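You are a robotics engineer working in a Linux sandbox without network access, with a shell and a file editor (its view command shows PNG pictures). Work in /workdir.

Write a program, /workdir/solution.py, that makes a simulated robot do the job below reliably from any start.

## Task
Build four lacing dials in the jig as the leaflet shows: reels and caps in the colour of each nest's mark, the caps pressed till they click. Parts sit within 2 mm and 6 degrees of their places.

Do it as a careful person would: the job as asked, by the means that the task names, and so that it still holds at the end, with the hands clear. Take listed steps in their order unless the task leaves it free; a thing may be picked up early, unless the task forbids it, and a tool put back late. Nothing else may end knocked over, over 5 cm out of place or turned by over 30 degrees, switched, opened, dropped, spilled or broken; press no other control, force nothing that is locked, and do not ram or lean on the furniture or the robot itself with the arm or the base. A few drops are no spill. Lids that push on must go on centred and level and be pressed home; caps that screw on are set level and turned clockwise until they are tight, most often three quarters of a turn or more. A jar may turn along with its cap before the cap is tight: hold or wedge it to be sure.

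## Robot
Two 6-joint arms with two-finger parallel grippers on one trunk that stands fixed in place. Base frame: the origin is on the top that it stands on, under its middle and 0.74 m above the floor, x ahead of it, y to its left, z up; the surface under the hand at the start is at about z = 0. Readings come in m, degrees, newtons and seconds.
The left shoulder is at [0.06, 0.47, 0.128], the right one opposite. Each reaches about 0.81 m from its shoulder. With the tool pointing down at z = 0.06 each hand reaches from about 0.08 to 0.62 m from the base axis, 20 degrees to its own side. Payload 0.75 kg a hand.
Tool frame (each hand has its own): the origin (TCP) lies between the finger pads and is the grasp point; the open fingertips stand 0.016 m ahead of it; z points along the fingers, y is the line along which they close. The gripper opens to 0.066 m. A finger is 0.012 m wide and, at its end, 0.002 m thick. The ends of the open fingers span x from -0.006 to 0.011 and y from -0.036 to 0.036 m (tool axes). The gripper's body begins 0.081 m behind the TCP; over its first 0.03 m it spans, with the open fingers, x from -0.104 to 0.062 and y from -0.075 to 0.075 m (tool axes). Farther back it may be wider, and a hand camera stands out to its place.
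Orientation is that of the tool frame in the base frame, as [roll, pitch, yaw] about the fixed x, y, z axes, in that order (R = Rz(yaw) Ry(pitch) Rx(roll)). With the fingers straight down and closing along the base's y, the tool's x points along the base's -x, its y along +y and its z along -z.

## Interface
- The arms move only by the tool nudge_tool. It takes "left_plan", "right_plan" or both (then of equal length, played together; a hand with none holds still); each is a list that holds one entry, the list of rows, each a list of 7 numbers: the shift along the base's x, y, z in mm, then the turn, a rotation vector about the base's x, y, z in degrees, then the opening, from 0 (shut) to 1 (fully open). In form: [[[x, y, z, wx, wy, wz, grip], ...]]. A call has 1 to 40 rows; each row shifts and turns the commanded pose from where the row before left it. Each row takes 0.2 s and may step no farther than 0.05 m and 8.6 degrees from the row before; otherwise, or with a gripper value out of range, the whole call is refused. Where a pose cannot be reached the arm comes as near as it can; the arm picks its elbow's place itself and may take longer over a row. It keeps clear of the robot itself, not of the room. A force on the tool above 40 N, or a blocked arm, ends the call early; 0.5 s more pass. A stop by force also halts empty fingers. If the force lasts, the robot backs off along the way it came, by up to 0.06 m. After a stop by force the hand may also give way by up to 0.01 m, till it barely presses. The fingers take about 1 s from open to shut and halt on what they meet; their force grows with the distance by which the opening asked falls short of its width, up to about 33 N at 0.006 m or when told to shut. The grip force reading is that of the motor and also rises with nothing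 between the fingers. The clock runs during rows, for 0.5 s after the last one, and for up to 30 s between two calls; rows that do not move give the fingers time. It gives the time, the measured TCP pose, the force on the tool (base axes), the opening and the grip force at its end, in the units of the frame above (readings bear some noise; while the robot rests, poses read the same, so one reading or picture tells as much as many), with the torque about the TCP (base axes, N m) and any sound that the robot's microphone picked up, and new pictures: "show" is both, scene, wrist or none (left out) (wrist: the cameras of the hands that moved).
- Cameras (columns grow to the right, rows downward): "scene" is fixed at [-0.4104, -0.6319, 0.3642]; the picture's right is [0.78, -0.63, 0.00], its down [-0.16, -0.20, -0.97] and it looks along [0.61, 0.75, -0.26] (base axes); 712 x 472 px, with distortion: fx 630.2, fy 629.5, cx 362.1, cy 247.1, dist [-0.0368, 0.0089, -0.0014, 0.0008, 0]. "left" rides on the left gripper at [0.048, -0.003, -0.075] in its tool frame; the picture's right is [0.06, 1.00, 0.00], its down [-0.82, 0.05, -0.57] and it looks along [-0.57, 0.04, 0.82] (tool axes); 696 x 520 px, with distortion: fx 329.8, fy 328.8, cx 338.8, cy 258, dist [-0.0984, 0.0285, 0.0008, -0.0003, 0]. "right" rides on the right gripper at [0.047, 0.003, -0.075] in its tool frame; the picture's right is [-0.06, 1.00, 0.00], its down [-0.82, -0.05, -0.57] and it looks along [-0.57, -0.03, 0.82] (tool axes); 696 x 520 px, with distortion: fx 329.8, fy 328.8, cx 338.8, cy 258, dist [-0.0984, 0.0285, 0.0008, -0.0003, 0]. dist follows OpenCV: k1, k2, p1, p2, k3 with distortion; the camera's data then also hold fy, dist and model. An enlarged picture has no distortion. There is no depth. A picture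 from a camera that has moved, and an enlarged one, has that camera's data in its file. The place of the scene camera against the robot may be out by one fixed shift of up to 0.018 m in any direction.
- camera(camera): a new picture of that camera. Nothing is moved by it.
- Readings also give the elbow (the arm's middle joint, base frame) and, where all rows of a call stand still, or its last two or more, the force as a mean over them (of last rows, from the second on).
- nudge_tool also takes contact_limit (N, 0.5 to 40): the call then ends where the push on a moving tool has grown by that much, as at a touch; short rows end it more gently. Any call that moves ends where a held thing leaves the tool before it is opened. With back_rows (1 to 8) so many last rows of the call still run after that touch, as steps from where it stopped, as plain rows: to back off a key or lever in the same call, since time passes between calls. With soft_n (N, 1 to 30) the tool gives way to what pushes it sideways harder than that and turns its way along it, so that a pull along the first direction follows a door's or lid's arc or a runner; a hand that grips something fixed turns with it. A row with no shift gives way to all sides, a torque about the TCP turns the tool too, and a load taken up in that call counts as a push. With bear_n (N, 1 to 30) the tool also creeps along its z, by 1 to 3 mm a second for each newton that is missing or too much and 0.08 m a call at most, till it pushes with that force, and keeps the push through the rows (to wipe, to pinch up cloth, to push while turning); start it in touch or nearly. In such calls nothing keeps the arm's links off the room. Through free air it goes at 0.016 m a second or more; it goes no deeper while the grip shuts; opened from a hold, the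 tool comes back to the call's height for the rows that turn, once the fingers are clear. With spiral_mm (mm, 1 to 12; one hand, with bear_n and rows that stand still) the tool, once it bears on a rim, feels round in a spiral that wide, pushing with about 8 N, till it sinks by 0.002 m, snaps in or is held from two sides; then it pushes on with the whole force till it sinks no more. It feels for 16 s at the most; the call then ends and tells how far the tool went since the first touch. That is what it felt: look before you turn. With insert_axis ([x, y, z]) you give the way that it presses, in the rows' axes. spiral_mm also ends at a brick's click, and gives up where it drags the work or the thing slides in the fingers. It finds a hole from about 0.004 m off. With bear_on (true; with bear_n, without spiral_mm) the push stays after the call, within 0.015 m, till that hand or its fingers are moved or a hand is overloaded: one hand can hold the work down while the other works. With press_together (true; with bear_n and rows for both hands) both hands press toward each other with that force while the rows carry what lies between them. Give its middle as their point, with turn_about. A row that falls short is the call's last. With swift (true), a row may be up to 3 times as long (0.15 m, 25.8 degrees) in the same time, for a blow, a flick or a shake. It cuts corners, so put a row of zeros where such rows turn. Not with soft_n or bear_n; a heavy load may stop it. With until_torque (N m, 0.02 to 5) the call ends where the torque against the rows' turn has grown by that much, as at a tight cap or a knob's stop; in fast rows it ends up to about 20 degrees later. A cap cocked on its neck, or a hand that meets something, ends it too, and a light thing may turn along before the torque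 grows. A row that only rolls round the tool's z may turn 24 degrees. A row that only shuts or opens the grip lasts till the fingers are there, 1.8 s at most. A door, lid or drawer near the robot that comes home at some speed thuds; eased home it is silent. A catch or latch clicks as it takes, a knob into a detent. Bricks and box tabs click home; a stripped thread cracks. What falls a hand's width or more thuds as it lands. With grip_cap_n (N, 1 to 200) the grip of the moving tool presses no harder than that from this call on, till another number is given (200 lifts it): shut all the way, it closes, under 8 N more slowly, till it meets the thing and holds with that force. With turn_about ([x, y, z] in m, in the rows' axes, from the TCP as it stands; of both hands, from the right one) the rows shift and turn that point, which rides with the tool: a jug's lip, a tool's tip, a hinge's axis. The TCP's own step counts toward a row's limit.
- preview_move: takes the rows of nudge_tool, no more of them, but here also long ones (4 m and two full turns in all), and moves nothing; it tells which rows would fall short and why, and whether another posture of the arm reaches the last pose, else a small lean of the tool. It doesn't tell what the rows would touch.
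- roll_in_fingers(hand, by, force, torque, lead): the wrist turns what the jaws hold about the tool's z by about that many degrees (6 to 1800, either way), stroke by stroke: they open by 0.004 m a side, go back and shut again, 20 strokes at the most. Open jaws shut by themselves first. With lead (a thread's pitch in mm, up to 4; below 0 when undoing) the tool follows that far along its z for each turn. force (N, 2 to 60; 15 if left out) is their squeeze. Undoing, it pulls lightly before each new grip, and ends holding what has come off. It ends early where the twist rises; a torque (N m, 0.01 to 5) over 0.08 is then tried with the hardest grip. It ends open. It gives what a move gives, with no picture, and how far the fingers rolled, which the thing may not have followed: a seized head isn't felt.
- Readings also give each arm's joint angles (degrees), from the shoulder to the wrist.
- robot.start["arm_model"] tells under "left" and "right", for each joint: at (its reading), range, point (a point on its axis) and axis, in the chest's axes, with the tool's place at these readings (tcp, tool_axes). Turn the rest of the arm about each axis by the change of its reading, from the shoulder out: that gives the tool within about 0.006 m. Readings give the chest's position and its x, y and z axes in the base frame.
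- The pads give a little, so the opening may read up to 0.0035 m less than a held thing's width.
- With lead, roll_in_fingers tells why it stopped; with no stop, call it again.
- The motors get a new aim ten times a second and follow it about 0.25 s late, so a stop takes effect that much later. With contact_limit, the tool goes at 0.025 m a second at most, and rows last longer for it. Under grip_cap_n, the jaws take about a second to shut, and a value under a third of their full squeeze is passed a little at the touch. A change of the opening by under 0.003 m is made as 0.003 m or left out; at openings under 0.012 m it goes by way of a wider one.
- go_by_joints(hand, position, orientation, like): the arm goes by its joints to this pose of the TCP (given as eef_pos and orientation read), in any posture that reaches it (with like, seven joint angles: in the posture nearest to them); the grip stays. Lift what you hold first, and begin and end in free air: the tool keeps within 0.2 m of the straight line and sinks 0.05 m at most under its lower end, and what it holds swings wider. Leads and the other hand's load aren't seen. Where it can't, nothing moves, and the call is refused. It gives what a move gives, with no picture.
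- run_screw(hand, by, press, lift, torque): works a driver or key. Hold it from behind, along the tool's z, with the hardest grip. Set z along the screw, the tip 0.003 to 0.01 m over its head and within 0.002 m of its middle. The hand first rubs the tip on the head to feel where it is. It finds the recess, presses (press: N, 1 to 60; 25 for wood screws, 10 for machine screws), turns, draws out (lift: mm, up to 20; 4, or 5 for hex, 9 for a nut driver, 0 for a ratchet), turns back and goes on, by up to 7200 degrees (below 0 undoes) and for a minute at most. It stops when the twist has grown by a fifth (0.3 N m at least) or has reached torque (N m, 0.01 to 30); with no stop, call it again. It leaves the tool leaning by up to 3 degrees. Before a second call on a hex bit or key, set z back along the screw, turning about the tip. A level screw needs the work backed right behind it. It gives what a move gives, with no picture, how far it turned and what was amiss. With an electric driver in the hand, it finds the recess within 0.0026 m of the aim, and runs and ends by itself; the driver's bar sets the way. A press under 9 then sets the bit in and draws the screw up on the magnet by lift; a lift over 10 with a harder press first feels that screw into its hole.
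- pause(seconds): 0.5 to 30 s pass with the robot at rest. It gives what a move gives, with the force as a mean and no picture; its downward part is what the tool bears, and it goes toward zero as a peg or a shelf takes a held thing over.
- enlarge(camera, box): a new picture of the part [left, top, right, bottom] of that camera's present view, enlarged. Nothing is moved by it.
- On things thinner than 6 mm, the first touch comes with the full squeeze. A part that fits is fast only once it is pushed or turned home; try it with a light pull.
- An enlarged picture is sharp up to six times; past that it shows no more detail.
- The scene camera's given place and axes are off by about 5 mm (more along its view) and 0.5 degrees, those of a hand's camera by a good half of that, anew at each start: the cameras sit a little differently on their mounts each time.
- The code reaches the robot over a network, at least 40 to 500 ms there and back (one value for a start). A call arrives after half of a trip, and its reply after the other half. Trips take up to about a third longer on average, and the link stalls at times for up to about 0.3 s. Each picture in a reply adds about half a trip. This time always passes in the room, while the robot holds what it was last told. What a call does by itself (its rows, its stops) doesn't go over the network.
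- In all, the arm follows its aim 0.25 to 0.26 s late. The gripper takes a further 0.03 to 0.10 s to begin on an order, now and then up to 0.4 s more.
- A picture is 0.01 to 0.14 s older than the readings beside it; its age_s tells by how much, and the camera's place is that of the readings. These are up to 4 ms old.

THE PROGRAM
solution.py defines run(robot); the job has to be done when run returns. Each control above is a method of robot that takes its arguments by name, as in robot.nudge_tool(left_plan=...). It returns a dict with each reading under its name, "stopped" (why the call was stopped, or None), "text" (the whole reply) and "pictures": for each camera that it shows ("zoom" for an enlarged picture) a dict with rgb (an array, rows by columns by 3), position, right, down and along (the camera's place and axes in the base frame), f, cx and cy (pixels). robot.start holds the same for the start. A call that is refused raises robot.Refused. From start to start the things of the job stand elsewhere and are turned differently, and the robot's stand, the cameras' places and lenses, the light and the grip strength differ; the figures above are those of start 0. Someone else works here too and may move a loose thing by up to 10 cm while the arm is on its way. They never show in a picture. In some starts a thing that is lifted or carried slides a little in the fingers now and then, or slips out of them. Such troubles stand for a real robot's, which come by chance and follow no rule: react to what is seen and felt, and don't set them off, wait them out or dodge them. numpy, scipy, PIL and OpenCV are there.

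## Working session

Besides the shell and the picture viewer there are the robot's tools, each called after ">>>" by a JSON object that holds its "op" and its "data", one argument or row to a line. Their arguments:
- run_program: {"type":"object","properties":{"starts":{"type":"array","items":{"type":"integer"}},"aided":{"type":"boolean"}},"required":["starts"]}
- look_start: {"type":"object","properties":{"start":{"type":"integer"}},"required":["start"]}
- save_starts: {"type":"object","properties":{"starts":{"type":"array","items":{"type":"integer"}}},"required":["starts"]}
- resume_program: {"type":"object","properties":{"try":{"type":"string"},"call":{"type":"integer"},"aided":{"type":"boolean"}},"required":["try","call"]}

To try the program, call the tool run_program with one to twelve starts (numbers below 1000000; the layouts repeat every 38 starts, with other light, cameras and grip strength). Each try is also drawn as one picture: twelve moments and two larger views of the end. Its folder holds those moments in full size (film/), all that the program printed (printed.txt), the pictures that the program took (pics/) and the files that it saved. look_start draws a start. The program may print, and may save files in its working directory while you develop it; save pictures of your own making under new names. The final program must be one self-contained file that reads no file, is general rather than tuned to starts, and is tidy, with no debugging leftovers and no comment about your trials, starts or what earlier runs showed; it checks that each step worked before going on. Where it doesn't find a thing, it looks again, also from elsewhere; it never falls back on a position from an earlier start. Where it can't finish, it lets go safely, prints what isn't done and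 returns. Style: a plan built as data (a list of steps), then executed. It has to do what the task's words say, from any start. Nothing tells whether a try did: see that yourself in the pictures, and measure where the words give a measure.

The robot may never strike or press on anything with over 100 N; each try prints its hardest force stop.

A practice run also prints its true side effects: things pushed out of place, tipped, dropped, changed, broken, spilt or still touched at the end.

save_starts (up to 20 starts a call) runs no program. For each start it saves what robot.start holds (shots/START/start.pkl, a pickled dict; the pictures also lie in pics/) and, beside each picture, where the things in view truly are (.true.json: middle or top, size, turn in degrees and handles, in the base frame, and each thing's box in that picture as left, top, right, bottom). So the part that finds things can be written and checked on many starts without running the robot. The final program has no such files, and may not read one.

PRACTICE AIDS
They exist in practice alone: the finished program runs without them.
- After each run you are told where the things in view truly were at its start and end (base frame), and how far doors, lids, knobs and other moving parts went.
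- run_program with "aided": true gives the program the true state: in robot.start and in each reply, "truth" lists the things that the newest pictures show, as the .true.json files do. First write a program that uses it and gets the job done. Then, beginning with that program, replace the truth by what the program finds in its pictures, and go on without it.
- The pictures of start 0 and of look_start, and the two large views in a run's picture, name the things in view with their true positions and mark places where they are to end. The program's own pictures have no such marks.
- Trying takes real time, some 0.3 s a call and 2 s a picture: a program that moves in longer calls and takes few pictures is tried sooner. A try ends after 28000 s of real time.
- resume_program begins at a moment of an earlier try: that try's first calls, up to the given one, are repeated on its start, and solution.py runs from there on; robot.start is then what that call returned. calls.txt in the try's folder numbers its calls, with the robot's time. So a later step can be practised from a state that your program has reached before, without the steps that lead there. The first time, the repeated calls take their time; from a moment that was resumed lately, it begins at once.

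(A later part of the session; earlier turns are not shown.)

```bash
cd /workdir && ls && wc -l src/*.py dev/tail.py && cat build.sh && cat dev/x8.py && cat dev/tail.py
```

```text
__pycache__
build.sh
dev
ed.py
mont.py
pics
runs
shots
solution.py
src
src_bak1
src_bak2
start0
survey.py
tr.sh
v
   73 src/00_head.py
   88 src/10_view.py
  166 src/20_fit.py
  153 src/30_things.py
  291 src/40_arm.py
  134 src/50_find.py
  122 src/55_hunt.py
  204 src/60_bench.py
   78 src/70_moves.py
  167 src/75_holds.py
  461 src/80_job.py
   55 src/90_plan.py
   35 dev/tail.py
 2027 total
#!/bin/bash
# build.sh final | dev [experiment.py]
cd /workdir
if [ "$1" = final ]; then cat src/*.py | grep -v '#D$' > solution.py; else cat src/*.py $2 dev/tail.py > solution.py; fi
python3 -m py_compile solution.py && wc -l solution.py

# practice only: let parts fall on purpose, to exercise the recovery
_rng=np.random.default_rng(); _place=Job.place; _left=[6]
def _dropping(self,hold,nest):
    arm=hold.arm
    if _left[0]>0 and _rng.random()<0.4:
        _left[0]-=1
        for _ in range(12):
            s=hold.stance+np.r_[_rng.uniform(-70,35),_rng.uniform(-45,45),0,_rng.uniform(-1,1),0]; s[2]=_rng.uniform(65,85); s[4]=_rng.choice([-35,40,57])*DEG
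            try: self.go(arm,s)
            except NoWay: continue
            arm.grip=(arm.held.width+10)/66
            rows=[[0,0,0,*(arm.tool.R[:,1]*np.sign(s[4])*-4).tolist(),arm.grip]]*2
            arm.send([arm.aim.shifted(np.r_[_rng.normal(0,12,2),3])],rest=3); arm.set_opening(0)
            say('DROP',arm.held.kind.name); raise Setback('let fall')
    return _place(self,hold,nest)
Job.place=_dropping

# ---- development only
import pickle, time as _time
np.set_printoptions(suppress=True,precision=2,linewidth=200,floatmode='fixed',sign=' ')
LOG=[]; NOTES=[]
def log(*a): trace('*',*a)
def say(*a): print(f'[{len(LOG)-1}]',*a); log(*a)
TRACE=[]
def trace(*a): TRACE.append(' '.join(map(str,(f'[{len(LOG)-1}]',*a))))
def keep(tag,**k): NOTES.append((len(LOG)-1,tag,{n:(('pose',v.R,v.t) if isinstance(v,Pose) else v) for n,v in k.items()}))
def true_near(rb,place,part):
    th=[t for t in (rb.last.get('truth') or []) if part.kind.name.split()[-1] in t['name'] and np.hypot(*(np.array(t['centre'][:2])*1000-place[:2]))<25]
    return [(np.int32(np.round(np.array(t['centre'])*1000)).tolist(),t['yaw'],t['tilt'],t['foot_top_z']) for t in th] if th else ''
class Rec:
    def __init__(s,rb):
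        s.rb=rb; s.start=rb.start; s.Refused=rb.Refused; s.add('start',{},rb.start); s.last=rb.start
    def add(s,n,k,r):
        r=dict(r); r['pictures']={c:dict(p,rgb=cv2.imencode('.png',p['rgb'])[1]) for c,p in (r.get('pictures') or {}).items()}
        LOG.append((n,k,r))
    def __getattr__(s,n):
        def f(**k):
            r=getattr(s.rb,n)(**k); s.add(n,k,r); s.last=r
            extra=[l for l in r['text'].split('\n') if l and not l.startswith(('left_','right_','time_s','chest','left joints','right joints'))]
            if n not in('enlarge','camera') and (r['stopped'] or extra) and 'every row is in reach' not in r['text']: log('  !',n,r['stopped'],str(extra)[:400])
            return r
        return f
_run=globals().get('experiment') or run
def run(robot):
    rec=Rec(robot); t=_time.process_time()
    try: _run(rec)
    except SystemExit as e: say("EXIT",e)
    finally:
        say('calls',len(LOG),'pics',sum(len(r['pictures']) for _,_,r in LOG),'cpu',round(_time.process_time()-t),'t',[r.get('time_s') for _,_,r in LOG if r.get('time_s')][-1:])
        open('trace.txt','w').write('\n'.join(TRACE)+'\n')
        pickle.dump((LOG,NOTES),open('log.pkl','wb'))
```

```bash
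cd /workdir && cat src/00_head.py src/10_view.py src/20_fit.py
```

```text
"""Build four lacing dials in the jig: housing, reel, ratchet ring and cap in each nest.

Lengths are in mm and angles in radians unless a name says otherwise.  The arms' own readings are
a few degrees off, so each arm is calibrated against the jig, and every part is brought to its
place by what the hand's camera sees of both the part and the jig.
"""
import copy
from dataclasses import dataclass, replace
from functools import cache
from itertools import chain, permutations, product

import cv2
import numpy as np
from scipy.optimize import least_squares
from scipy.spatial.transform import Rotation

DEG = np.pi / 180
UP = np.array([0.0, 0.0, 1.0])


# ---------------------------------------------------------------------------- poses

def turn(vector):
    return cv2.Rodrigues(np.asarray(vector, float))[0]


def turn_vector(matrix):
    return Rotation.from_matrix(matrix).as_rotvec()


def wrap(angle, period=2 * np.pi):
    return (angle + period / 2) % period - period / 2


class Pose:
    """A rigid frame: `a @ b` chains frames, `a(points)` maps points out of the frame."""

    def __init__(self, R=None, t=(0, 0, 0)):
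        self.R = np.eye(3) if R is None else np.asarray(R, float)
        self.t = np.array(t, float)

    @classmethod
    def flat(cls, x, y, z=0.0, yaw=0.0):
        return cls(turn(UP * yaw), (x, y, z))

    def __matmul__(self, other):
        return Pose(self.R @ other.R, self(other.t))

    def __call__(self, points):
        return np.asarray(points, float) @ self.R.T + self.t

    def inverse(self):
        return Pose(self.R.T, -self.t @ self.R)

    def nudged(self, step):
        """The frame shifted by step[:3] and turned by step[3:], both in its own axes."""
        return self @ Pose(turn(step[3:]), step[:3])

    def step_to(self, other):
        between = self.inverse() @ other
        return np.r_[between.t, turn_vector(between.R)]

    def shifted(self, shift):
        return Pose(self.R, self.t + shift)

    @property
    def yaw(self):
        return np.arctan2(self.R[1, 0], self.R[0, 0])

    @property
    def tilt(self):
        return np.arccos(np.clip(self.R[2, 2], -1, 1))


# ---------------------------------------------------------------------------- pictures

class View:
    """One picture with the pose of its camera (x right, y down, z along the view)."""

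    def __init__(self, picture, pose, fingers=()):
        self.picture, self.rgb = picture, picture["rgb"]
        self.pose = pose
        self.focal = np.array([picture["f"], picture.get("fy", picture["f"])], float)
        self.centre = np.array([picture["cx"], picture["cy"]], float)
        self.dist = np.array(picture.get("dist", np.zeros(5)), float)
        self.size = np.array(self.rgb.shape[1::-1])
        self.smooth = cv2.GaussianBlur(self.rgb.astype(np.float32), (0, 0), 0.8)
        self.clear = np.ones(self.rgb.shape[:2], np.uint8)
        for outline in fingers:
            cv2.fillPoly(self.clear, [np.int32(self.pixels(outline))], 0)

    def pixels(self, points):
        """Pixels of points given in the camera's frame."""
        flat = points[..., :2] / np.maximum(points[..., 2:], 1.0)
        x, y = flat[..., 0], flat[..., 1]
        r2 = np.minimum(x * x + y * y, 2.2)
        k1, k2, p1, p2, k3 = self.dist
        gain = 1 + r2 * (k1 + r2 * (k2 + r2 * k3)) + 2 * (p1 * y + p2 * x) * (r2 < 2.2)
        return np.stack([x * gain + p2 * r2, y * gain + p1 * r2], -1) * self.focal + self.centre

    def project(self, points):
        return self.pixels(self.pose.inverse()(points))

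    def on_level(self, pixels, z):
        """Where the rays through these pixels meet the level z."""
        flat = (np.asarray(pixels, float).reshape(-1, 1, 2) - self.centre) / self.focal
        flat = cv2.undistortPoints(flat, np.eye(3), self.dist).reshape(-1, 2)
        rays = np.c_[flat, np.ones(len(flat))] @ self.pose.R.T
        return self.pose.t + rays * (z - self.pose.t[2]) / np.minimum(rays[:, 2:], -1e-3)

    def sample(self, image, pixels, mode=cv2.INTER_LINEAR):
        grid = np.float32(pixels if pixels.ndim == 3 else pixels[None])
        values = cv2.remap(image, grid, None, mode)
        return values if pixels.ndim == 3 else values[0]

    def covered_by(self, hulls):
        """A mask of the convex hulls of these point sets."""
        mask = np.zeros_like(self.clear)
        for points in hulls:
            cv2.fillConvexPoly(mask, cv2.convexHull(np.int32(self.project(points) * 8)), 1, shift=3)
        return mask

    def without(self, hulls):
        """The same view, blind where these point sets' hulls lie."""
        view = copy.copy(self)
        view.clear = self.clear & (1 - self.covered_by(hulls))
        return view

    def shows(self, pixels):
        """Whether these pixels lie in the picture and beside the fingers."""
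        inside = np.all((pixels > 1) & (pixels < self.size - 2), axis=-1)
        return inside & (self.sample(self.clear, pixels, cv2.INTER_NEAREST) > 0)


def chroma(rgb):
    logs = np.log(rgb + 4)
    return logs[..., 0] - logs[..., 1], logs[..., 2] - logs[..., 1], logs[..., 1]


def bench_colour(view):
    """Chroma and brightness of the green bench top, against which all colours are judged."""
    red, blue, light = (c[view.clear > 0] for c in chroma(view.smooth))
    green = (red + blue < -0.28) & (red + blue > -0.75) & (np.abs(red - blue) < 0.45) & (light > 3.7)
    if green.sum() < 500:
        return None
    return np.array([np.median(c[green]) for c in (red, blue, light)])


COLOURS = ("bench", "red", "blue", "pale", "dark")


def colour_masks(view, bench):
    """One mask for each of COLOURS, stacked."""
    red, blue, light = (c - b for c, b in zip(chroma(view.smooth), bench))
    is_red = red > 0.55
    is_blue = (blue > 0.38) & (blue - red > 0.3)
    is_dark = ~is_red & ~is_blue & ((light < -1.1) | ((light < -0.3) & (red + blue > 0.2)))
    is_pale = ~is_red & ~is_blue & ~is_dark & (red + blue > 0.22)
    is_bench = ~(is_red | is_blue | is_dark | is_pale)
    return np.stack([is_bench, is_red, is_blue, is_pale, is_dark], -1).astype(np.float32)


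# ---------------------------------------------------------------------------- edge models

CHANNELS = {"red": (1, -1, 0), "blue": (-1, 0, 1), "pale": (0.33, 0.33, 0.33),
            "dark": (-0.33, -0.33, -0.33), "grey": (1, -2, 1)}


@dataclass
class Edges:
    """Points on edges, the way across each edge, and the colour mix that falls that way."""
    points: np.ndarray
    along: np.ndarray
    across: np.ndarray
    mix: np.ndarray

    def __getitem__(self, keep):
        return Edges(self.points[keep], self.along[keep], self.across[keep], self.mix[keep])

    def moved(self, pose):
        return Edges(pose(self.points), self.along @ pose.R.T, self.across @ pose.R.T, self.mix)


def joined(many):
    return Edges(*(np.vstack([getattr(e, name) for e in many])
                   for name in ("points", "along", "across", "mix")))


def rim(radius, z, channel, stretch=0.0, sign=1, count=48):
    """A circle, drawn out along x by `stretch` each way; `channel` falls outward if sign > 0."""
    angles = (np.arange(count) + 0.5) * 2 * np.pi / count
    out = np.c_[np.cos(angles), np.sin(angles), np.zeros(count)]
    points = out * radius + np.outer(np.sign(out[:, 0]), (stretch, 0, 0))
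    if stretch:
        sides = np.array([(x, y, 0) for x in np.linspace(-0.8, 0.8, 6) for y in (-1, 1)])
        points = np.vstack([points, sides * (stretch, radius, 0)])
        out = np.vstack([out, sides * (0, 1, 0)])
    mix = np.tile(CHANNELS[channel], (len(out), 1))
    return Edges(points + UP * z, np.cross(UP, out), out * sign, mix)


def segment(start, end, across, channel, count):
    start, end = np.array(start, float), np.array(end, float)
    along = (end - start) / np.linalg.norm(end - start)
    points = np.linspace(start, end, count)
    return Edges(points, *(np.tile(v, (count, 1)) for v in (along, across, CHANNELS[channel])))


SIGHT_STEPS = 0.4 * 1.14 ** np.arange(36)


def meets(solids, points, eye, way):
    """Whether a solid lies on each point's line of sight, toward the eye (way 1) or beyond (-1)."""
    rays = (eye - points) / np.linalg.norm(eye - points, axis=1, keepdims=True)
    x, y, z = (points[:, None] + way * SIGHT_STEPS[:, None] * rays[:, None]).T
    hit = np.zeros(len(points), bool)
    for inner, outer, low, high, stretch in solids:
        radius = np.hypot(np.maximum(np.abs(x) - stretch, 0), y)
        hit |= np.any((radius < outer) & (radius >= inner) & (z > low) & (z < high), axis=0)
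    return hit


@dataclass
class Shape:
    """Tubes (inner, outer, low, high, stretch) that hide things, and the edges worth tracking.

    `outline` edges count only where nothing of the shape lies behind them."""
    solids: list
    outline: Edges = None
    inner: Edges = None

    def edges(self, eye):
        seen = []
        if self.outline is not None:
            points = self.outline.points + 0.12 * self.outline.across
            hidden = meets(self.solids, points, eye, 1) | meets(self.solids, points, eye, -1)
            seen.append(self.outline[~hidden])
        if self.inner is not None:
            seen.append(self.inner[~meets(self.solids, self.inner.points, eye, 1)])
        return joined(seen)


def edge_profiles(view, edges, to_camera, reach):
    """For each edge point: its pixel, its normal, and how steeply its colour falls along it."""
    points = to_camera(edges.points)
    pixels = view.pixels(points)
    tangent = view.pixels(points + 0.1 * edges.along @ to_camera.R.T) - pixels
    tangent /= np.linalg.norm(tangent, axis=1, keepdims=True) + 1e-9
    normal = tangent[:, ::-1] * (1, -1)
    outward = view.pixels(points + 0.1 * edges.across @ to_camera.R.T) - pixels
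    normal *= np.sign(np.sum(normal * outward, axis=1, keepdims=True))
    line = pixels[:, None] + np.arange(-reach - 2, reach + 3)[:, None] * normal[:, None]
    colours = sum(view.sample(view.smooth, line + side * tangent[:, None], cv2.INTER_CUBIC)
                  for side in (-1.5, 0, 1.5)) / 3
    values = np.einsum("nsc,nc->ns", colours, edges.mix)
    slope = (values[:, :-2] - values[:, 2:]) / (colours[:, 1:-1].mean(axis=2) + 25)
    shown = view.shows(line)
    return pixels, normal, slope * (shown[:, :-2] & shown[:, 2:]), shown[:, reach + 2]


def best_shift(view, edges, to_camera, reach):
    """The shift in the picture (pixels) that lays the most edge points on edges."""
    _, normal, slope, _ = edge_profiles(view, edges, to_camera, reach)
    votes = cv2.GaussianBlur(np.float32(np.clip(slope, 0, 0.15)), (5, 1), 0)
    steps = np.arange(-reach, reach + 1, max(1, reach // 20))
    shifts = np.array([(u, v) for u in steps for v in steps if u * u + v * v <= reach * reach])
    at = np.rint(shifts @ normal.T).astype(int) + reach + 1
    return shifts[np.argmax(votes[np.arange(len(normal)), at].sum(axis=1))]


@dataclass
class Fit:
    pose: Pose              # of the shape, in the camera's frame
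    weight: np.ndarray      # information matrix of steps in the shape's own axes
    matched: int            # edge points that found their edge
    share: float            # their share of the points in view


def fit_shape(views, shape, guess, spread, search):
    """Fit a shape's pose in the camera's frame to the edges in pictures taken from one place.

    `spread` is the guess's standard error along and about the shape's axes, `search` how far (mm)
    its edges may lie from the guess."""
    pose, prior = guess, np.diag(1 / np.asarray(spread, float))
    for stage, reach_mm in enumerate((search, min(search, 1.2), 0.8, 0.5, 0.35, 0.35)):
        edges = shape.edges(pose.inverse().t)
        depth = np.median(pose(edges.points)[:, 2])
        reaches = [int(max(reach_mm * v.focal[0] / depth, 6 - stage, 3) + 0.5) for v in views]
        if stage == 0:
            if search > 1.2:
                shift = best_shift(views[0], edges, pose, reaches[0])
                pose = pose.shifted(np.r_[shift * depth / views[0].focal, 0])
            continue
        found = [edge_matches(v, edges, pose, reach) for v, reach in zip(views, reaches)]
        for _ in range(3):
            misses = np.concatenate([f(pose) for f, _, _ in found])
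            slopes = np.stack([np.concatenate([f(pose.nudged(step)) for f, _, _ in found]) - misses
                               for step in np.eye(6) * 1e-4], axis=1) / 1e-4
            scale = max(1.0, 4.0 - stage)
            weights = np.concatenate([w for _, w, _ in found]) / (1 + (misses / (1.5 * scale)) ** 2) ** 2
            weight = slopes.T @ (slopes * weights[:, None]) / 4
            pull = slopes.T @ (misses * weights) / 4 + prior @ prior @ guess.step_to(pose)
            pose = pose.nudged(-np.linalg.solve(weight + prior @ prior, pull))
    matched = int(np.sum(np.abs(misses) < 2.0))
    return Fit(pose, weight, matched, matched / max(1, sum(n for _, _, n in found)))


def edge_matches(view, edges, pose, reach):
    """Match edge points to the picture: their misses (in standard errors) as a function of the
    pose, their weights, and how many points were in view."""
    pixels, normal, slope, shown = edge_profiles(view, edges, pose, reach)
    middle, before, after = slope[:, 1:-1], slope[:, :-2], slope[:, 2:]
    peaks = (middle >= before) & (middle > after) & (before != 0) & (after != 0)
    nearness = 1 - 0.5 * (np.arange(-reach, reach + 1) / reach) ** 2
    rows, best = np.arange(len(pixels)), np.argmax(middle * peaks * nearness, axis=1)
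    top, left, right = middle[rows, best], before[rows, best], after[rows, best]
    keep = shown & peaks[rows, best] & (top > 0.03)
    offset = best - reach + 0.5 * (right - left) / np.maximum(2 * top - left - right, 1e-6)
    targets, normal = (pixels + normal * offset[:, None])[keep], normal[keep]
    points = edges.points[keep]
    error = 0.3 + 0.065 * view.focal[0] / np.maximum(pose(points)[:, 2], 30)

    def misses(at):
        return np.sum((view.pixels(at(points)) - targets) * normal, axis=1) / error

    return misses, np.minimum(top[keep] / 0.12, 1), int(shown.sum())
```

```bash
cd /workdir && cat src/30_things.py src/40_arm.py
```

```text
# ---------------------------------------------------------------------------- the things

JIG_TOP = 15.2                          # the jig's frame: on its top, amid the nests, marks at -x
NEST_Y = (99.0, 33.0, -33.0, -99.0)
PLATE = np.array([(-44.2, -145.4, -JIG_TOP), (36.6, 145.4, 0.0)])
MARK_X = (-39.13, -30.68)
TIP = np.array([3.5, 0.0, 16.0])        # midway between the fingertips, in the tool's frame
FULL_OPENING = 66.0


def jig_shape(colours, empty_nests):
    (near, _, _), (far, end, _) = PLATE
    edges = [segment((x, -135, 0), (x, 135, 0), (np.sign(x), 0, 0), "grey", 40) for x in (near, far)]
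    for side in (1, -1):
        edges.append(segment((-36, side * end, 0), (28, side * end, 0), (0, side, 0), "grey", 14))
        edges += [rim(4.35, 0, "dark", count=12).moved(Pose.flat(x, side * 135)) for x in (-32, 24)]
    for nest, (y, colour) in enumerate(zip(NEST_Y, colours)):
        for side, x in zip((-1, 1), MARK_X):
            edges.append(segment((x, y - 16, 0), (x, y + 16, 0), (side, 0, 0), colour, 14))
            end = y + side * 17.72
            edges.append(segment((-37.5, end, 0), (-32.5, end, 0), (0, side, 0), colour, 5))
        if nest in empty_nests:
            edges.append(rim(17.55, 0, "dark", stretch=6.1, count=28).moved(Pose.flat(0, y)))
    return Shape([], inner=joined(edges))


def fingers_shape(opening):
    lines = (((9.35, 0.70, 14), (14.24, 11.22, -10), (1, 0, 0), 20),
             ((8.0, 0.15, 16), (0.5, 0.1, 16), (0, -1, 0), 8),
             ((-0.57, -0.64, 12), (-15.5, 3.52, -30), (0, -1, 0), 20))
    spread = np.array([0, opening / 2, 0])
    return Shape([], inner=joined([
        segment((spread + start) * mirror, (spread + end) * mirror, across * mirror, "dark", count)
        for start, end, across, count in lines for mirror in np.array([(1, 1, 1), (1, -1, 1)])]))


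def finger_outlines(opening):
    """Polygons in the tool's frame that cover the fingers as the hand's camera sees them."""
    outline = np.array([(11.5, -1.5, 17), (11.5, 3, 17), (17, 14, -10), (22, 22, -25), (22, 90, -30),
                        (-60, 90, -50), (-40, -1, -50), (-3, -2, 17)]) + (0, opening / 2, 0)
    return [outline, outline * (1, -1, 1)]


@cache
def housing_shape(colour):
    solids = [(0, 17.05, 0.5, 1.8, 6), (12.03, 14.4, 1.8, 11.4, 0), (0, 2.4, 1.8, 19, 0)]
    outline = [rim(17.05, z, colour, stretch=6) for z in (0.5, 1.8)] + [rim(14.4, 11.4, colour)]
    inner = [rim(12.03, 11.85, colour), rim(1.9, 19.75, "pale", count=12)]
    return Shape(solids, joined(outline), joined(inner))


@cache
def reel_shape(colour):
    solids = [(3, 11.25, 0.45, 6.5, 0), (3, 6.5, 6.5, 15.6, 0)]
    outline = [rim(11.25, 0.45, colour), rim(11.25, 6.5, colour), rim(6.5, 15.6, colour)]
    return Shape(solids, joined(outline), rim(3, 16.1, "dark", count=24))


@cache
def ring_shape(colour):
    solids = [(7.15, 14.4, 2.1, 6.6, 0), (7.15, 13.9, 6.6, 7.3, 0), (7.15, 11.2, 0.4, 2.1, 0)]
    outline = [rim(14.6, 2.1, colour), rim(14.4, 6.6, colour), rim(13.9, 7.6, colour)]
    return Shape(solids, joined(outline), rim(7.15, 7.3, colour, sign=-1))


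@cache
def cap_shape(colour):
    solids = [(14.8, 17.5, 1.1, 9.3, 0), (0, 16.1, 9.3, 11, 0)]
    outline = [rim(17.68, 1.1, colour), rim(17.5, 9.3, colour), rim(16.1, 11, colour)]
    return Shape(solids, joined(outline), rim(9.04, 11.05, colour, sign=-1))


@cache
def nested_housing_shape(colour):
    edges = [rim(12.03, 11.85, colour), rim(1.9, 19.75, "pale", count=16), rim(17, 1.9, colour, stretch=6)]
    return Shape([(0, 2.4, 2, 19, 0), (12.03, 14.4, 1.8, 11.4, 0)], inner=joined(edges))


@cache
def nested_reel_shape(colour):
    solids = [(12, 14.4, -2, 9.5, 0), (3, 6.5, 6.5, 15.5, 0), (0, 2.4, 0, 17, 0)]
    edges = [rim(11.25, 6.7, colour), rim(6.55, 15.6, "pale"), rim(3, 16.1, colour, sign=-1, count=24)]
    return Shape(solids, inner=joined(edges))


@dataclass(frozen=True)
class Kind:
    name: str
    colours: tuple
    shape: callable
    nested: callable    # what shows of it in its place
    radius: float       # of its footprint
    height: float
    grips: tuple        # (width, height on its axis) where it is gripped; the last one if it has fallen
    entry: float        # height of its foot above the jig's top where it begins to go in
    seat: float         # and in a finished dial


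HOUSING = Kind("housing", ("dark",), housing_shape, nested_housing_shape, 23.0, 20.0,
               ((28.8, 7.7), (28.8, 9.0)), 0.0, -2.1)
REEL = Kind("reel", ("red", "blue"), reel_shape, nested_reel_shape, 11.3, 16.0,
            ((13.0, 11.4), (22.6, 3.4)), 18.0, 0.2)
RING = Kind("ratchet ring", ("pale",), ring_shape, ring_shape, 14.5, 7.5, ((28.5, 4.4),), 16.3, 8.9)
CAP = Kind("cap", ("red", "blue"), cap_shape, cap_shape, 18.0, 11.0, ((35.2, 4.4),), 17.0, 9.9)
KINDS = (HOUSING, REEL, RING, CAP)


@dataclass(eq=False)
class Part:
    kind: Kind
    colour: str
    pose: Pose
    doubt: float = 0.0      # distance of the camera that placed it; more if partly hidden
    fallen: bool = False    # it does not stand upright on the bench
    floor: float = 0.0      # height of the surface round it

    @property
    def shape(self):
        return self.kind.shape(self.colour)

    @property
    def width(self):
        return self.kind.grips[-self.fallen][0]

    @property
    def waist(self):
        """The point of its axis at which it is gripped."""
        return self.pose(UP * self.kind.grips[-self.fallen][1])

    @property
    def middle(self):
        return self.pose(UP * self.kind.height / 2)

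    @property
    def lowest(self):
        return np.vstack(self.hulls())[:, 2].min()

    def is_a(self, kind, colour):
        return self.kind is kind and self.colour == colour

    def moved(self, pose):
        return replace(self, pose=pose @ self.pose, floor=0.0)

    def hulls(self, margin=0.0):
        """Point sets whose convex hulls make up the part."""
        return [self.pose(np.vstack([rim(outer + margin, z, "dark", stretch, count=20).points
                                     for z in (low, high)]))
                for _, outer, low, high, stretch in self.shape.solids]


def corners(box):
    return np.array([(x, y, z) for x in box[:, 0] for y in box[:, 1] for z in box[:, 2]])

# ---------------------------------------------------------------------------- the arms

JOINTS = [0, 1, 3, 4, 5, 6]
FRICTION = np.array([0.18, 0.62, 0.46, 0.2, 0.22, 0.2]) * DEG   # how far each joint trails its aim
SAG = np.array([0, 0.002, 0.0015, 0, 0, 0]) * DEG               # and sags, a mm of the wrist's overhang
STIFFNESS = np.array([43, 265, 227, 10, 37, 10]) * 1000.0       # of each joint, N mm a radian
INWARD_SWING, OUTWARD_SWING = 75.0 * DEG, 55.0 * DEG           # how far the robot lets its base joints go
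WRIST = np.array([0.0, 0.0, -200.0])
FINGERS_DOWN = np.diag([-1.0, 1.0, -1.0])


def grip_point(lean):
    """The point between the fingertips that is set on a part's axis; it is lower on a leaning hand."""
    return TIP + (np.clip(lean / (10 * DEG), -3, 3), 0, 0)


def hand_pose(stance):
    """The tool's pose for a stance (x, y, z of the grip point, yaw, lean away from the camera)."""
    axes = turn(UP * stance[3]) @ turn((0, -stance[4], 0)) @ FINGERS_DOWN
    return Pose(axes, stance[:3] - axes @ grip_point(stance[4]))


def squared_up(columns):
    return Rotation.from_matrix(np.column_stack(columns)).as_matrix()


class Arm:
    """One arm: its kinematics, its calibration, and moves that allow for its joints' friction."""

    def __init__(self, robot, name):
        self.robot, self.name, self.side = robot, name, 1 if name == "left" else -1
        model, chest = robot.start["arm_model"][name], np.array(robot.start["chest position"])
        self.reference = np.radians(model["at"])[JOINTS]
        self.limits = np.radians(model["range"])[JOINTS]
        self.pivots = (np.array(model["point"])[JOINTS] + chest) * 1000
        self.axes = np.array([a / np.linalg.norm(a) for a in np.array(model["axis"])[JOINTS]])
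        self.reference_tool = Pose(squared_up(model["tool_axes"]), (model["tcp"] + chest) * 1000)
        self.errors = np.zeros(12)          # six joint offsets, then the camera mount's
        self.grip = 1.0
        self.held = None                    # the part in the fingers, posed in the tool's frame
        self.heard = ""
        self.read(robot.start)
        self.aim = self.aim_for(self.angles)        # the commanded pose, as far as it is known
        picture = robot.start["pictures"][name]
        camera = Pose(squared_up([picture[k] for k in ("right", "down", "along")]),
                      np.array(picture["position"]) * 1000)
        self.given_mount = self.chain(self.angles)[0].inverse() @ camera

    def chain(self, angles):
        """The tool's pose at these joint angles, and its Jacobian."""
        link, pivots, axes = Pose(), [], []
        for pivot, axis, angle in zip(self.pivots, self.axes, angles - self.reference):
            pivots.append(link(pivot))
            axes.append(link.R @ axis)
            spin = turn(axis * angle)
            link = link @ Pose(spin, pivot - spin @ pivot)
        tool = link @ self.reference_tool
        return tool, np.c_[np.cross(axes, tool.t - pivots), axes].T

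    def solve(self, pose, angles):
        """The joint angles near the given ones that reach the pose, or None."""
        for _ in range(25):
            tool, jacobian = self.chain(angles)
            step = np.linalg.lstsq(jacobian, np.r_[pose.t - tool.t, turn_vector(pose.R @ tool.R.T)])[0]
            angles = angles + step / max(1, np.abs(step).max() / 0.4)
            if np.abs(step).max() < 1e-4:
                return angles
        return None

    def bearing(self, point):
        return np.arctan2(point[1] - self.pivots[0, 1], point[0] - self.pivots[0, 0])

    def angles_for(self, stance, elbow=24 * DEG, swing=INWARD_SWING):
        """The joint readings at which the hand truly has this stance, or None if out of reach."""
        pose = hand_pose(stance)
        bearing = self.bearing(pose(WRIST))
        if not -OUTWARD_SWING < -self.side * bearing - self.errors[0] < swing:
            return None
        seed = np.array([-self.side * bearing, 0.2, 1.6, 0, 1.3, self.side * (stance[3] - bearing)])
        angles = self.solve(pose, seed)
        if angles is None:
            return None
        angles = angles - self.errors[:6]
        room = np.minimum(angles - self.limits[:, 0], self.limits[:, 1] - angles)
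        return angles if room.min() > 3 * DEG and room[2] > elbow else None

    def read(self, reply):
        self.reply = reply
        self.heard += str(reply.get("heard") or "")
        axes = Rotation.from_euler("xyz", reply[f"{self.name}_orientation"], degrees=True).as_matrix()
        coarse = np.radians(reply[f"{self.name}_joint angles"])[JOINTS]
        fine = self.solve(Pose(axes, np.array(reply[f"{self.name}_eef_pos"]) * 1000), coarse)
        self.angles = coarse if fine is None else fine
        self.opening = reply[f"{self.name}_grip_width"] * 1000

    def tool_with(self, errors):
        return self.chain(self.angles + errors[:6])[0]

    def mount_with(self, errors):
        return self.given_mount.nudged(errors[6:])

    @property
    def tool(self):
        return self.tool_with(self.errors)

    @property
    def mount(self):
        return self.mount_with(self.errors)

    @property
    def stance(self):
        tool = self.tool
        rough = self.bearing(tool(WRIST)) + self.side * self.angles[5]
        yaw = rough + wrap(np.arctan2(-tool.R[0, 1], tool.R[1, 1]) - rough)
        lean = np.arctan2(-tool.R[2, 0], -tool.R[2, 2])
        return np.r_[tool(grip_point(lean)), yaw, lean]

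    def aim_for(self, angles, lead=0.0):
        """The pose to command so that the soft joints carry the arm at these readings."""
        tool, jacobian = self.chain(angles)
        overhang = jacobian.T @ np.r_[UP, np.cross(tool(WRIST) - tool.t, UP)]
        return self.chain(angles + SAG * overhang + lead)[0]

    def led(self, path):
        """Aims that lead a path of joint readings by what the joints will trail."""
        leads = FRICTION * np.clip(np.diff([self.angles, *path], axis=0) / (0.1 * DEG), -1, 1)
        return [self.aim_for(angles, lead) for angles, lead in zip(path, leads)]

    def rows(self, aims, longest=(45.0, 8.0)):
        """Rows that take the commanded pose through these aims, in steps the robot accepts."""
        rows = []
        for a, b in zip([self.aim, *aims], aims):
            step = np.array([b.t - a.t, turn_vector(b.R @ a.R.T) / DEG])
            count = int(np.max(np.linalg.norm(step, axis=1) / longest)) + 1
            rows += [[*(step.ravel() / count).tolist(), self.grip]] * count
        return rows

    def may_follow(self, path):
        """Whether the robot, which keeps clear of itself, would go along this path."""
        rows = self.rows(self.led(path[::-1][::len(path) // 36 + 1][::-1]), longest=np.inf)
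        return "every row is in reach" in self.robot.preview_move(**{f"{self.name}_plan": [rows]})["text"]

    def send(self, aims, rest=1):
        """Run the aims; False if the robot stopped or fell short on the way."""
        rows = self.rows(aims) + [[0.0] * 6 + [self.grip]] * rest
        for first in range(0, len(rows), 40):
            self.read(self.robot.nudge_tool(**{f"{self.name}_plan": [rows[first:first + 40]]}))
            if self.reply["stopped"] or "out of reach" in self.reply["text"]:
                self.aim = self.aim_for(self.angles)
                return False
        self.aim = aims[-1] if aims else self.aim
        return True

    def follow(self, path, most=8.0):
        """Go along a path of joint readings, and learn from a miss of up to `most` mm at its end."""
        if not self.send(self.led(path)):
            return False
        wanted, got = self.chain(path[-1])[0], self.chain(self.angles)[0]
        keep('move', arm=self.name, miss=got.t - wanted.t, long=len(path), aim=self.aim)  #D
        spin = np.clip(turn_vector(got.R @ wanted.R.T), -DEG, DEG)
        self.aim = Pose(turn(spin / 2) @ self.aim.R, self.aim.t + np.clip(got.t - wanted.t, -most, most) / 2)
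        return True

    def line(self, pose, step):
        """A straight path to a true pose of the tool nearby."""
        tool, angles, path = self.tool, self.angles + self.errors[:6], []
        whole = tool.step_to(pose)
        count = int(max(np.linalg.norm(whole[:3]) / step, np.linalg.norm(whole[3:]) / (5 * DEG))) + 1
        for share in np.linspace(0, 1, count + 1)[1:]:
            angles = self.solve(tool.nudged(whole * share), angles)
            if angles is None:
                raise Setback("a place is out of the arm's reach")
            path.append(angles - self.errors[:6])
        return path

    def move(self, pose, step=8.0):
        if not self.follow(self.line(pose, step), most=2.5):
            raise Setback(f"the {self.name} hand was stopped")

    def push(self, pose, step=4.0):
        """Aim at a pose that something may keep the tool from; the soft joints make the push light."""
        if not self.send(self.led(self.line(pose, step))):
            raise Setback(f"the {self.name} hand was stopped")

    def bear(self, angles, newtons, point):
        """Press straight down through a point, from the posture with these joint readings."""
        tool, jacobian = self.chain(angles + self.errors[:6])
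        force = -UP * newtons
        lead = jacobian.T @ np.r_[force, np.cross(point - tool.t, force)] / STIFFNESS
        step = self.aim.step_to(self.aim_for(angles, lead))
        return self.send([self.aim.nudged(step * share) for share in (0.25, 0.5, 0.75, 1)], rest=2)

    def relax(self):
        self.send([self.aim_for(self.angles)])

    def set_opening(self, opening):
        self.grip = float(np.clip(opening / FULL_OPENING, 0, 1))
        self.send([], rest=2)

    def grips(self, part):
        """Whether the opening is that of a grip on this part; a fallen one may be caught at a slant."""
        excess = self.opening + 1.2 - part.width
        return -6 < excess < 18 if part.fallen else abs(excess) < 2.5

    def view_of(self, picture):
        to_camera = self.mount.inverse()
        return View(picture, self.tool @ self.mount, [to_camera(o) for o in finger_outlines(self.opening)])

    def look(self):
        reply = self.robot.camera(camera=self.name)
        if f"{self.name}_eef_pos" in reply:
            self.read(reply)
        return self.view_of(reply["pictures"][self.name])

    def look_closely(self, view, point, half_height):
        """An enlarged picture round a point that the view shows."""
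        half = half_height * view.focal[0] / view.pose.inverse()(point)[2] * np.array([4 / 3, 1])
        half = np.minimum(half, view.size / 2 - 1)
        middle = np.clip(view.project(point), half, view.size - half)
        box = [int(v) for v in np.r_[middle - half, middle + half]]
        picture = self.robot.enlarge(camera=self.name, box=box)["pictures"]["zoom"]
        return self.view_of(picture)


class Setback(Exception):
    """Something did not go as meant; the step is tried again."""


class Calibration:
    """A running least-squares estimate of the jig's place and of both arms' errors."""

    def __init__(self, arms):
        self.arms = arms
        arm_spread = np.r_[np.array([0.8, 0.7, 0.8, 2, 1.5, 5]) * DEG, [2.2] * 3, [0.3 * DEG] * 3]
        self.root = np.diag(1 / np.r_[1000, 1000, 3, arm_spread, arm_spread])
        self.state = np.zeros(27)

    @property
    def jig(self):
        return self.jig_in(self.state)

    @staticmethod
    def jig_in(state):
        return Pose.flat(state[0], state[1], JIG_TOP, state[2])

    def errors_in(self, state, arm):
        return state[3:].reshape(2, 12)[self.arms.index(arm)]

    def absorb(self, misses, limit=60):
        """Take in a measurement, given as its misses in standard errors, unless it is far off."""
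        result = least_squares(lambda s: np.r_[misses(s), self.root @ (s - self.state)], self.state,
                               method="lm")
        if 2 * result.cost > limit:
            return False
        self.state, self.root = result.x, np.linalg.qr(result.jac, mode="r")
        for arm in self.arms:
            arm.errors = self.errors_in(self.state, arm)
        return True

    @staticmethod
    def whitener(fit, slack):
        """Scales a step of a fitted pose to standard errors, with slack added to the fit's own."""
        spread = np.linalg.inv(fit.weight + 1e-6 * np.eye(6)) + np.diag(np.square(slack))
        return np.linalg.cholesky(np.linalg.inv(spread)).T

    def expect_jig(self, pose):
        self.state[:3] = *pose.t[:2], pose.yaw

    def saw_jig(self, arm, fit):
        scale = self.whitener(fit, [0.6] * 3 + [0.25 * DEG] * 3)

        def misses(state):
            errors = self.errors_in(state, arm)
            camera = arm.tool_with(errors) @ arm.mount_with(errors)
            return scale @ fit.pose.step_to(camera.inverse() @ self.jig_in(state))

        return self.absorb(misses)

    def saw_fingers(self, arm, fit):
        def misses(state):
            return (arm.mount_with(self.errors_in(state, arm))(fit.pose(TIP)) - TIP) / 0.5

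        return self.absorb(misses)

    def saw_on_bench(self, arm, fit):
        def misses(state):
            errors = self.errors_in(state, arm)
            return (arm.tool_with(errors) @ arm.mount_with(errors))(fit.pose.t)[2:] / 1.0

        return self.absorb(misses, limit=25)
```

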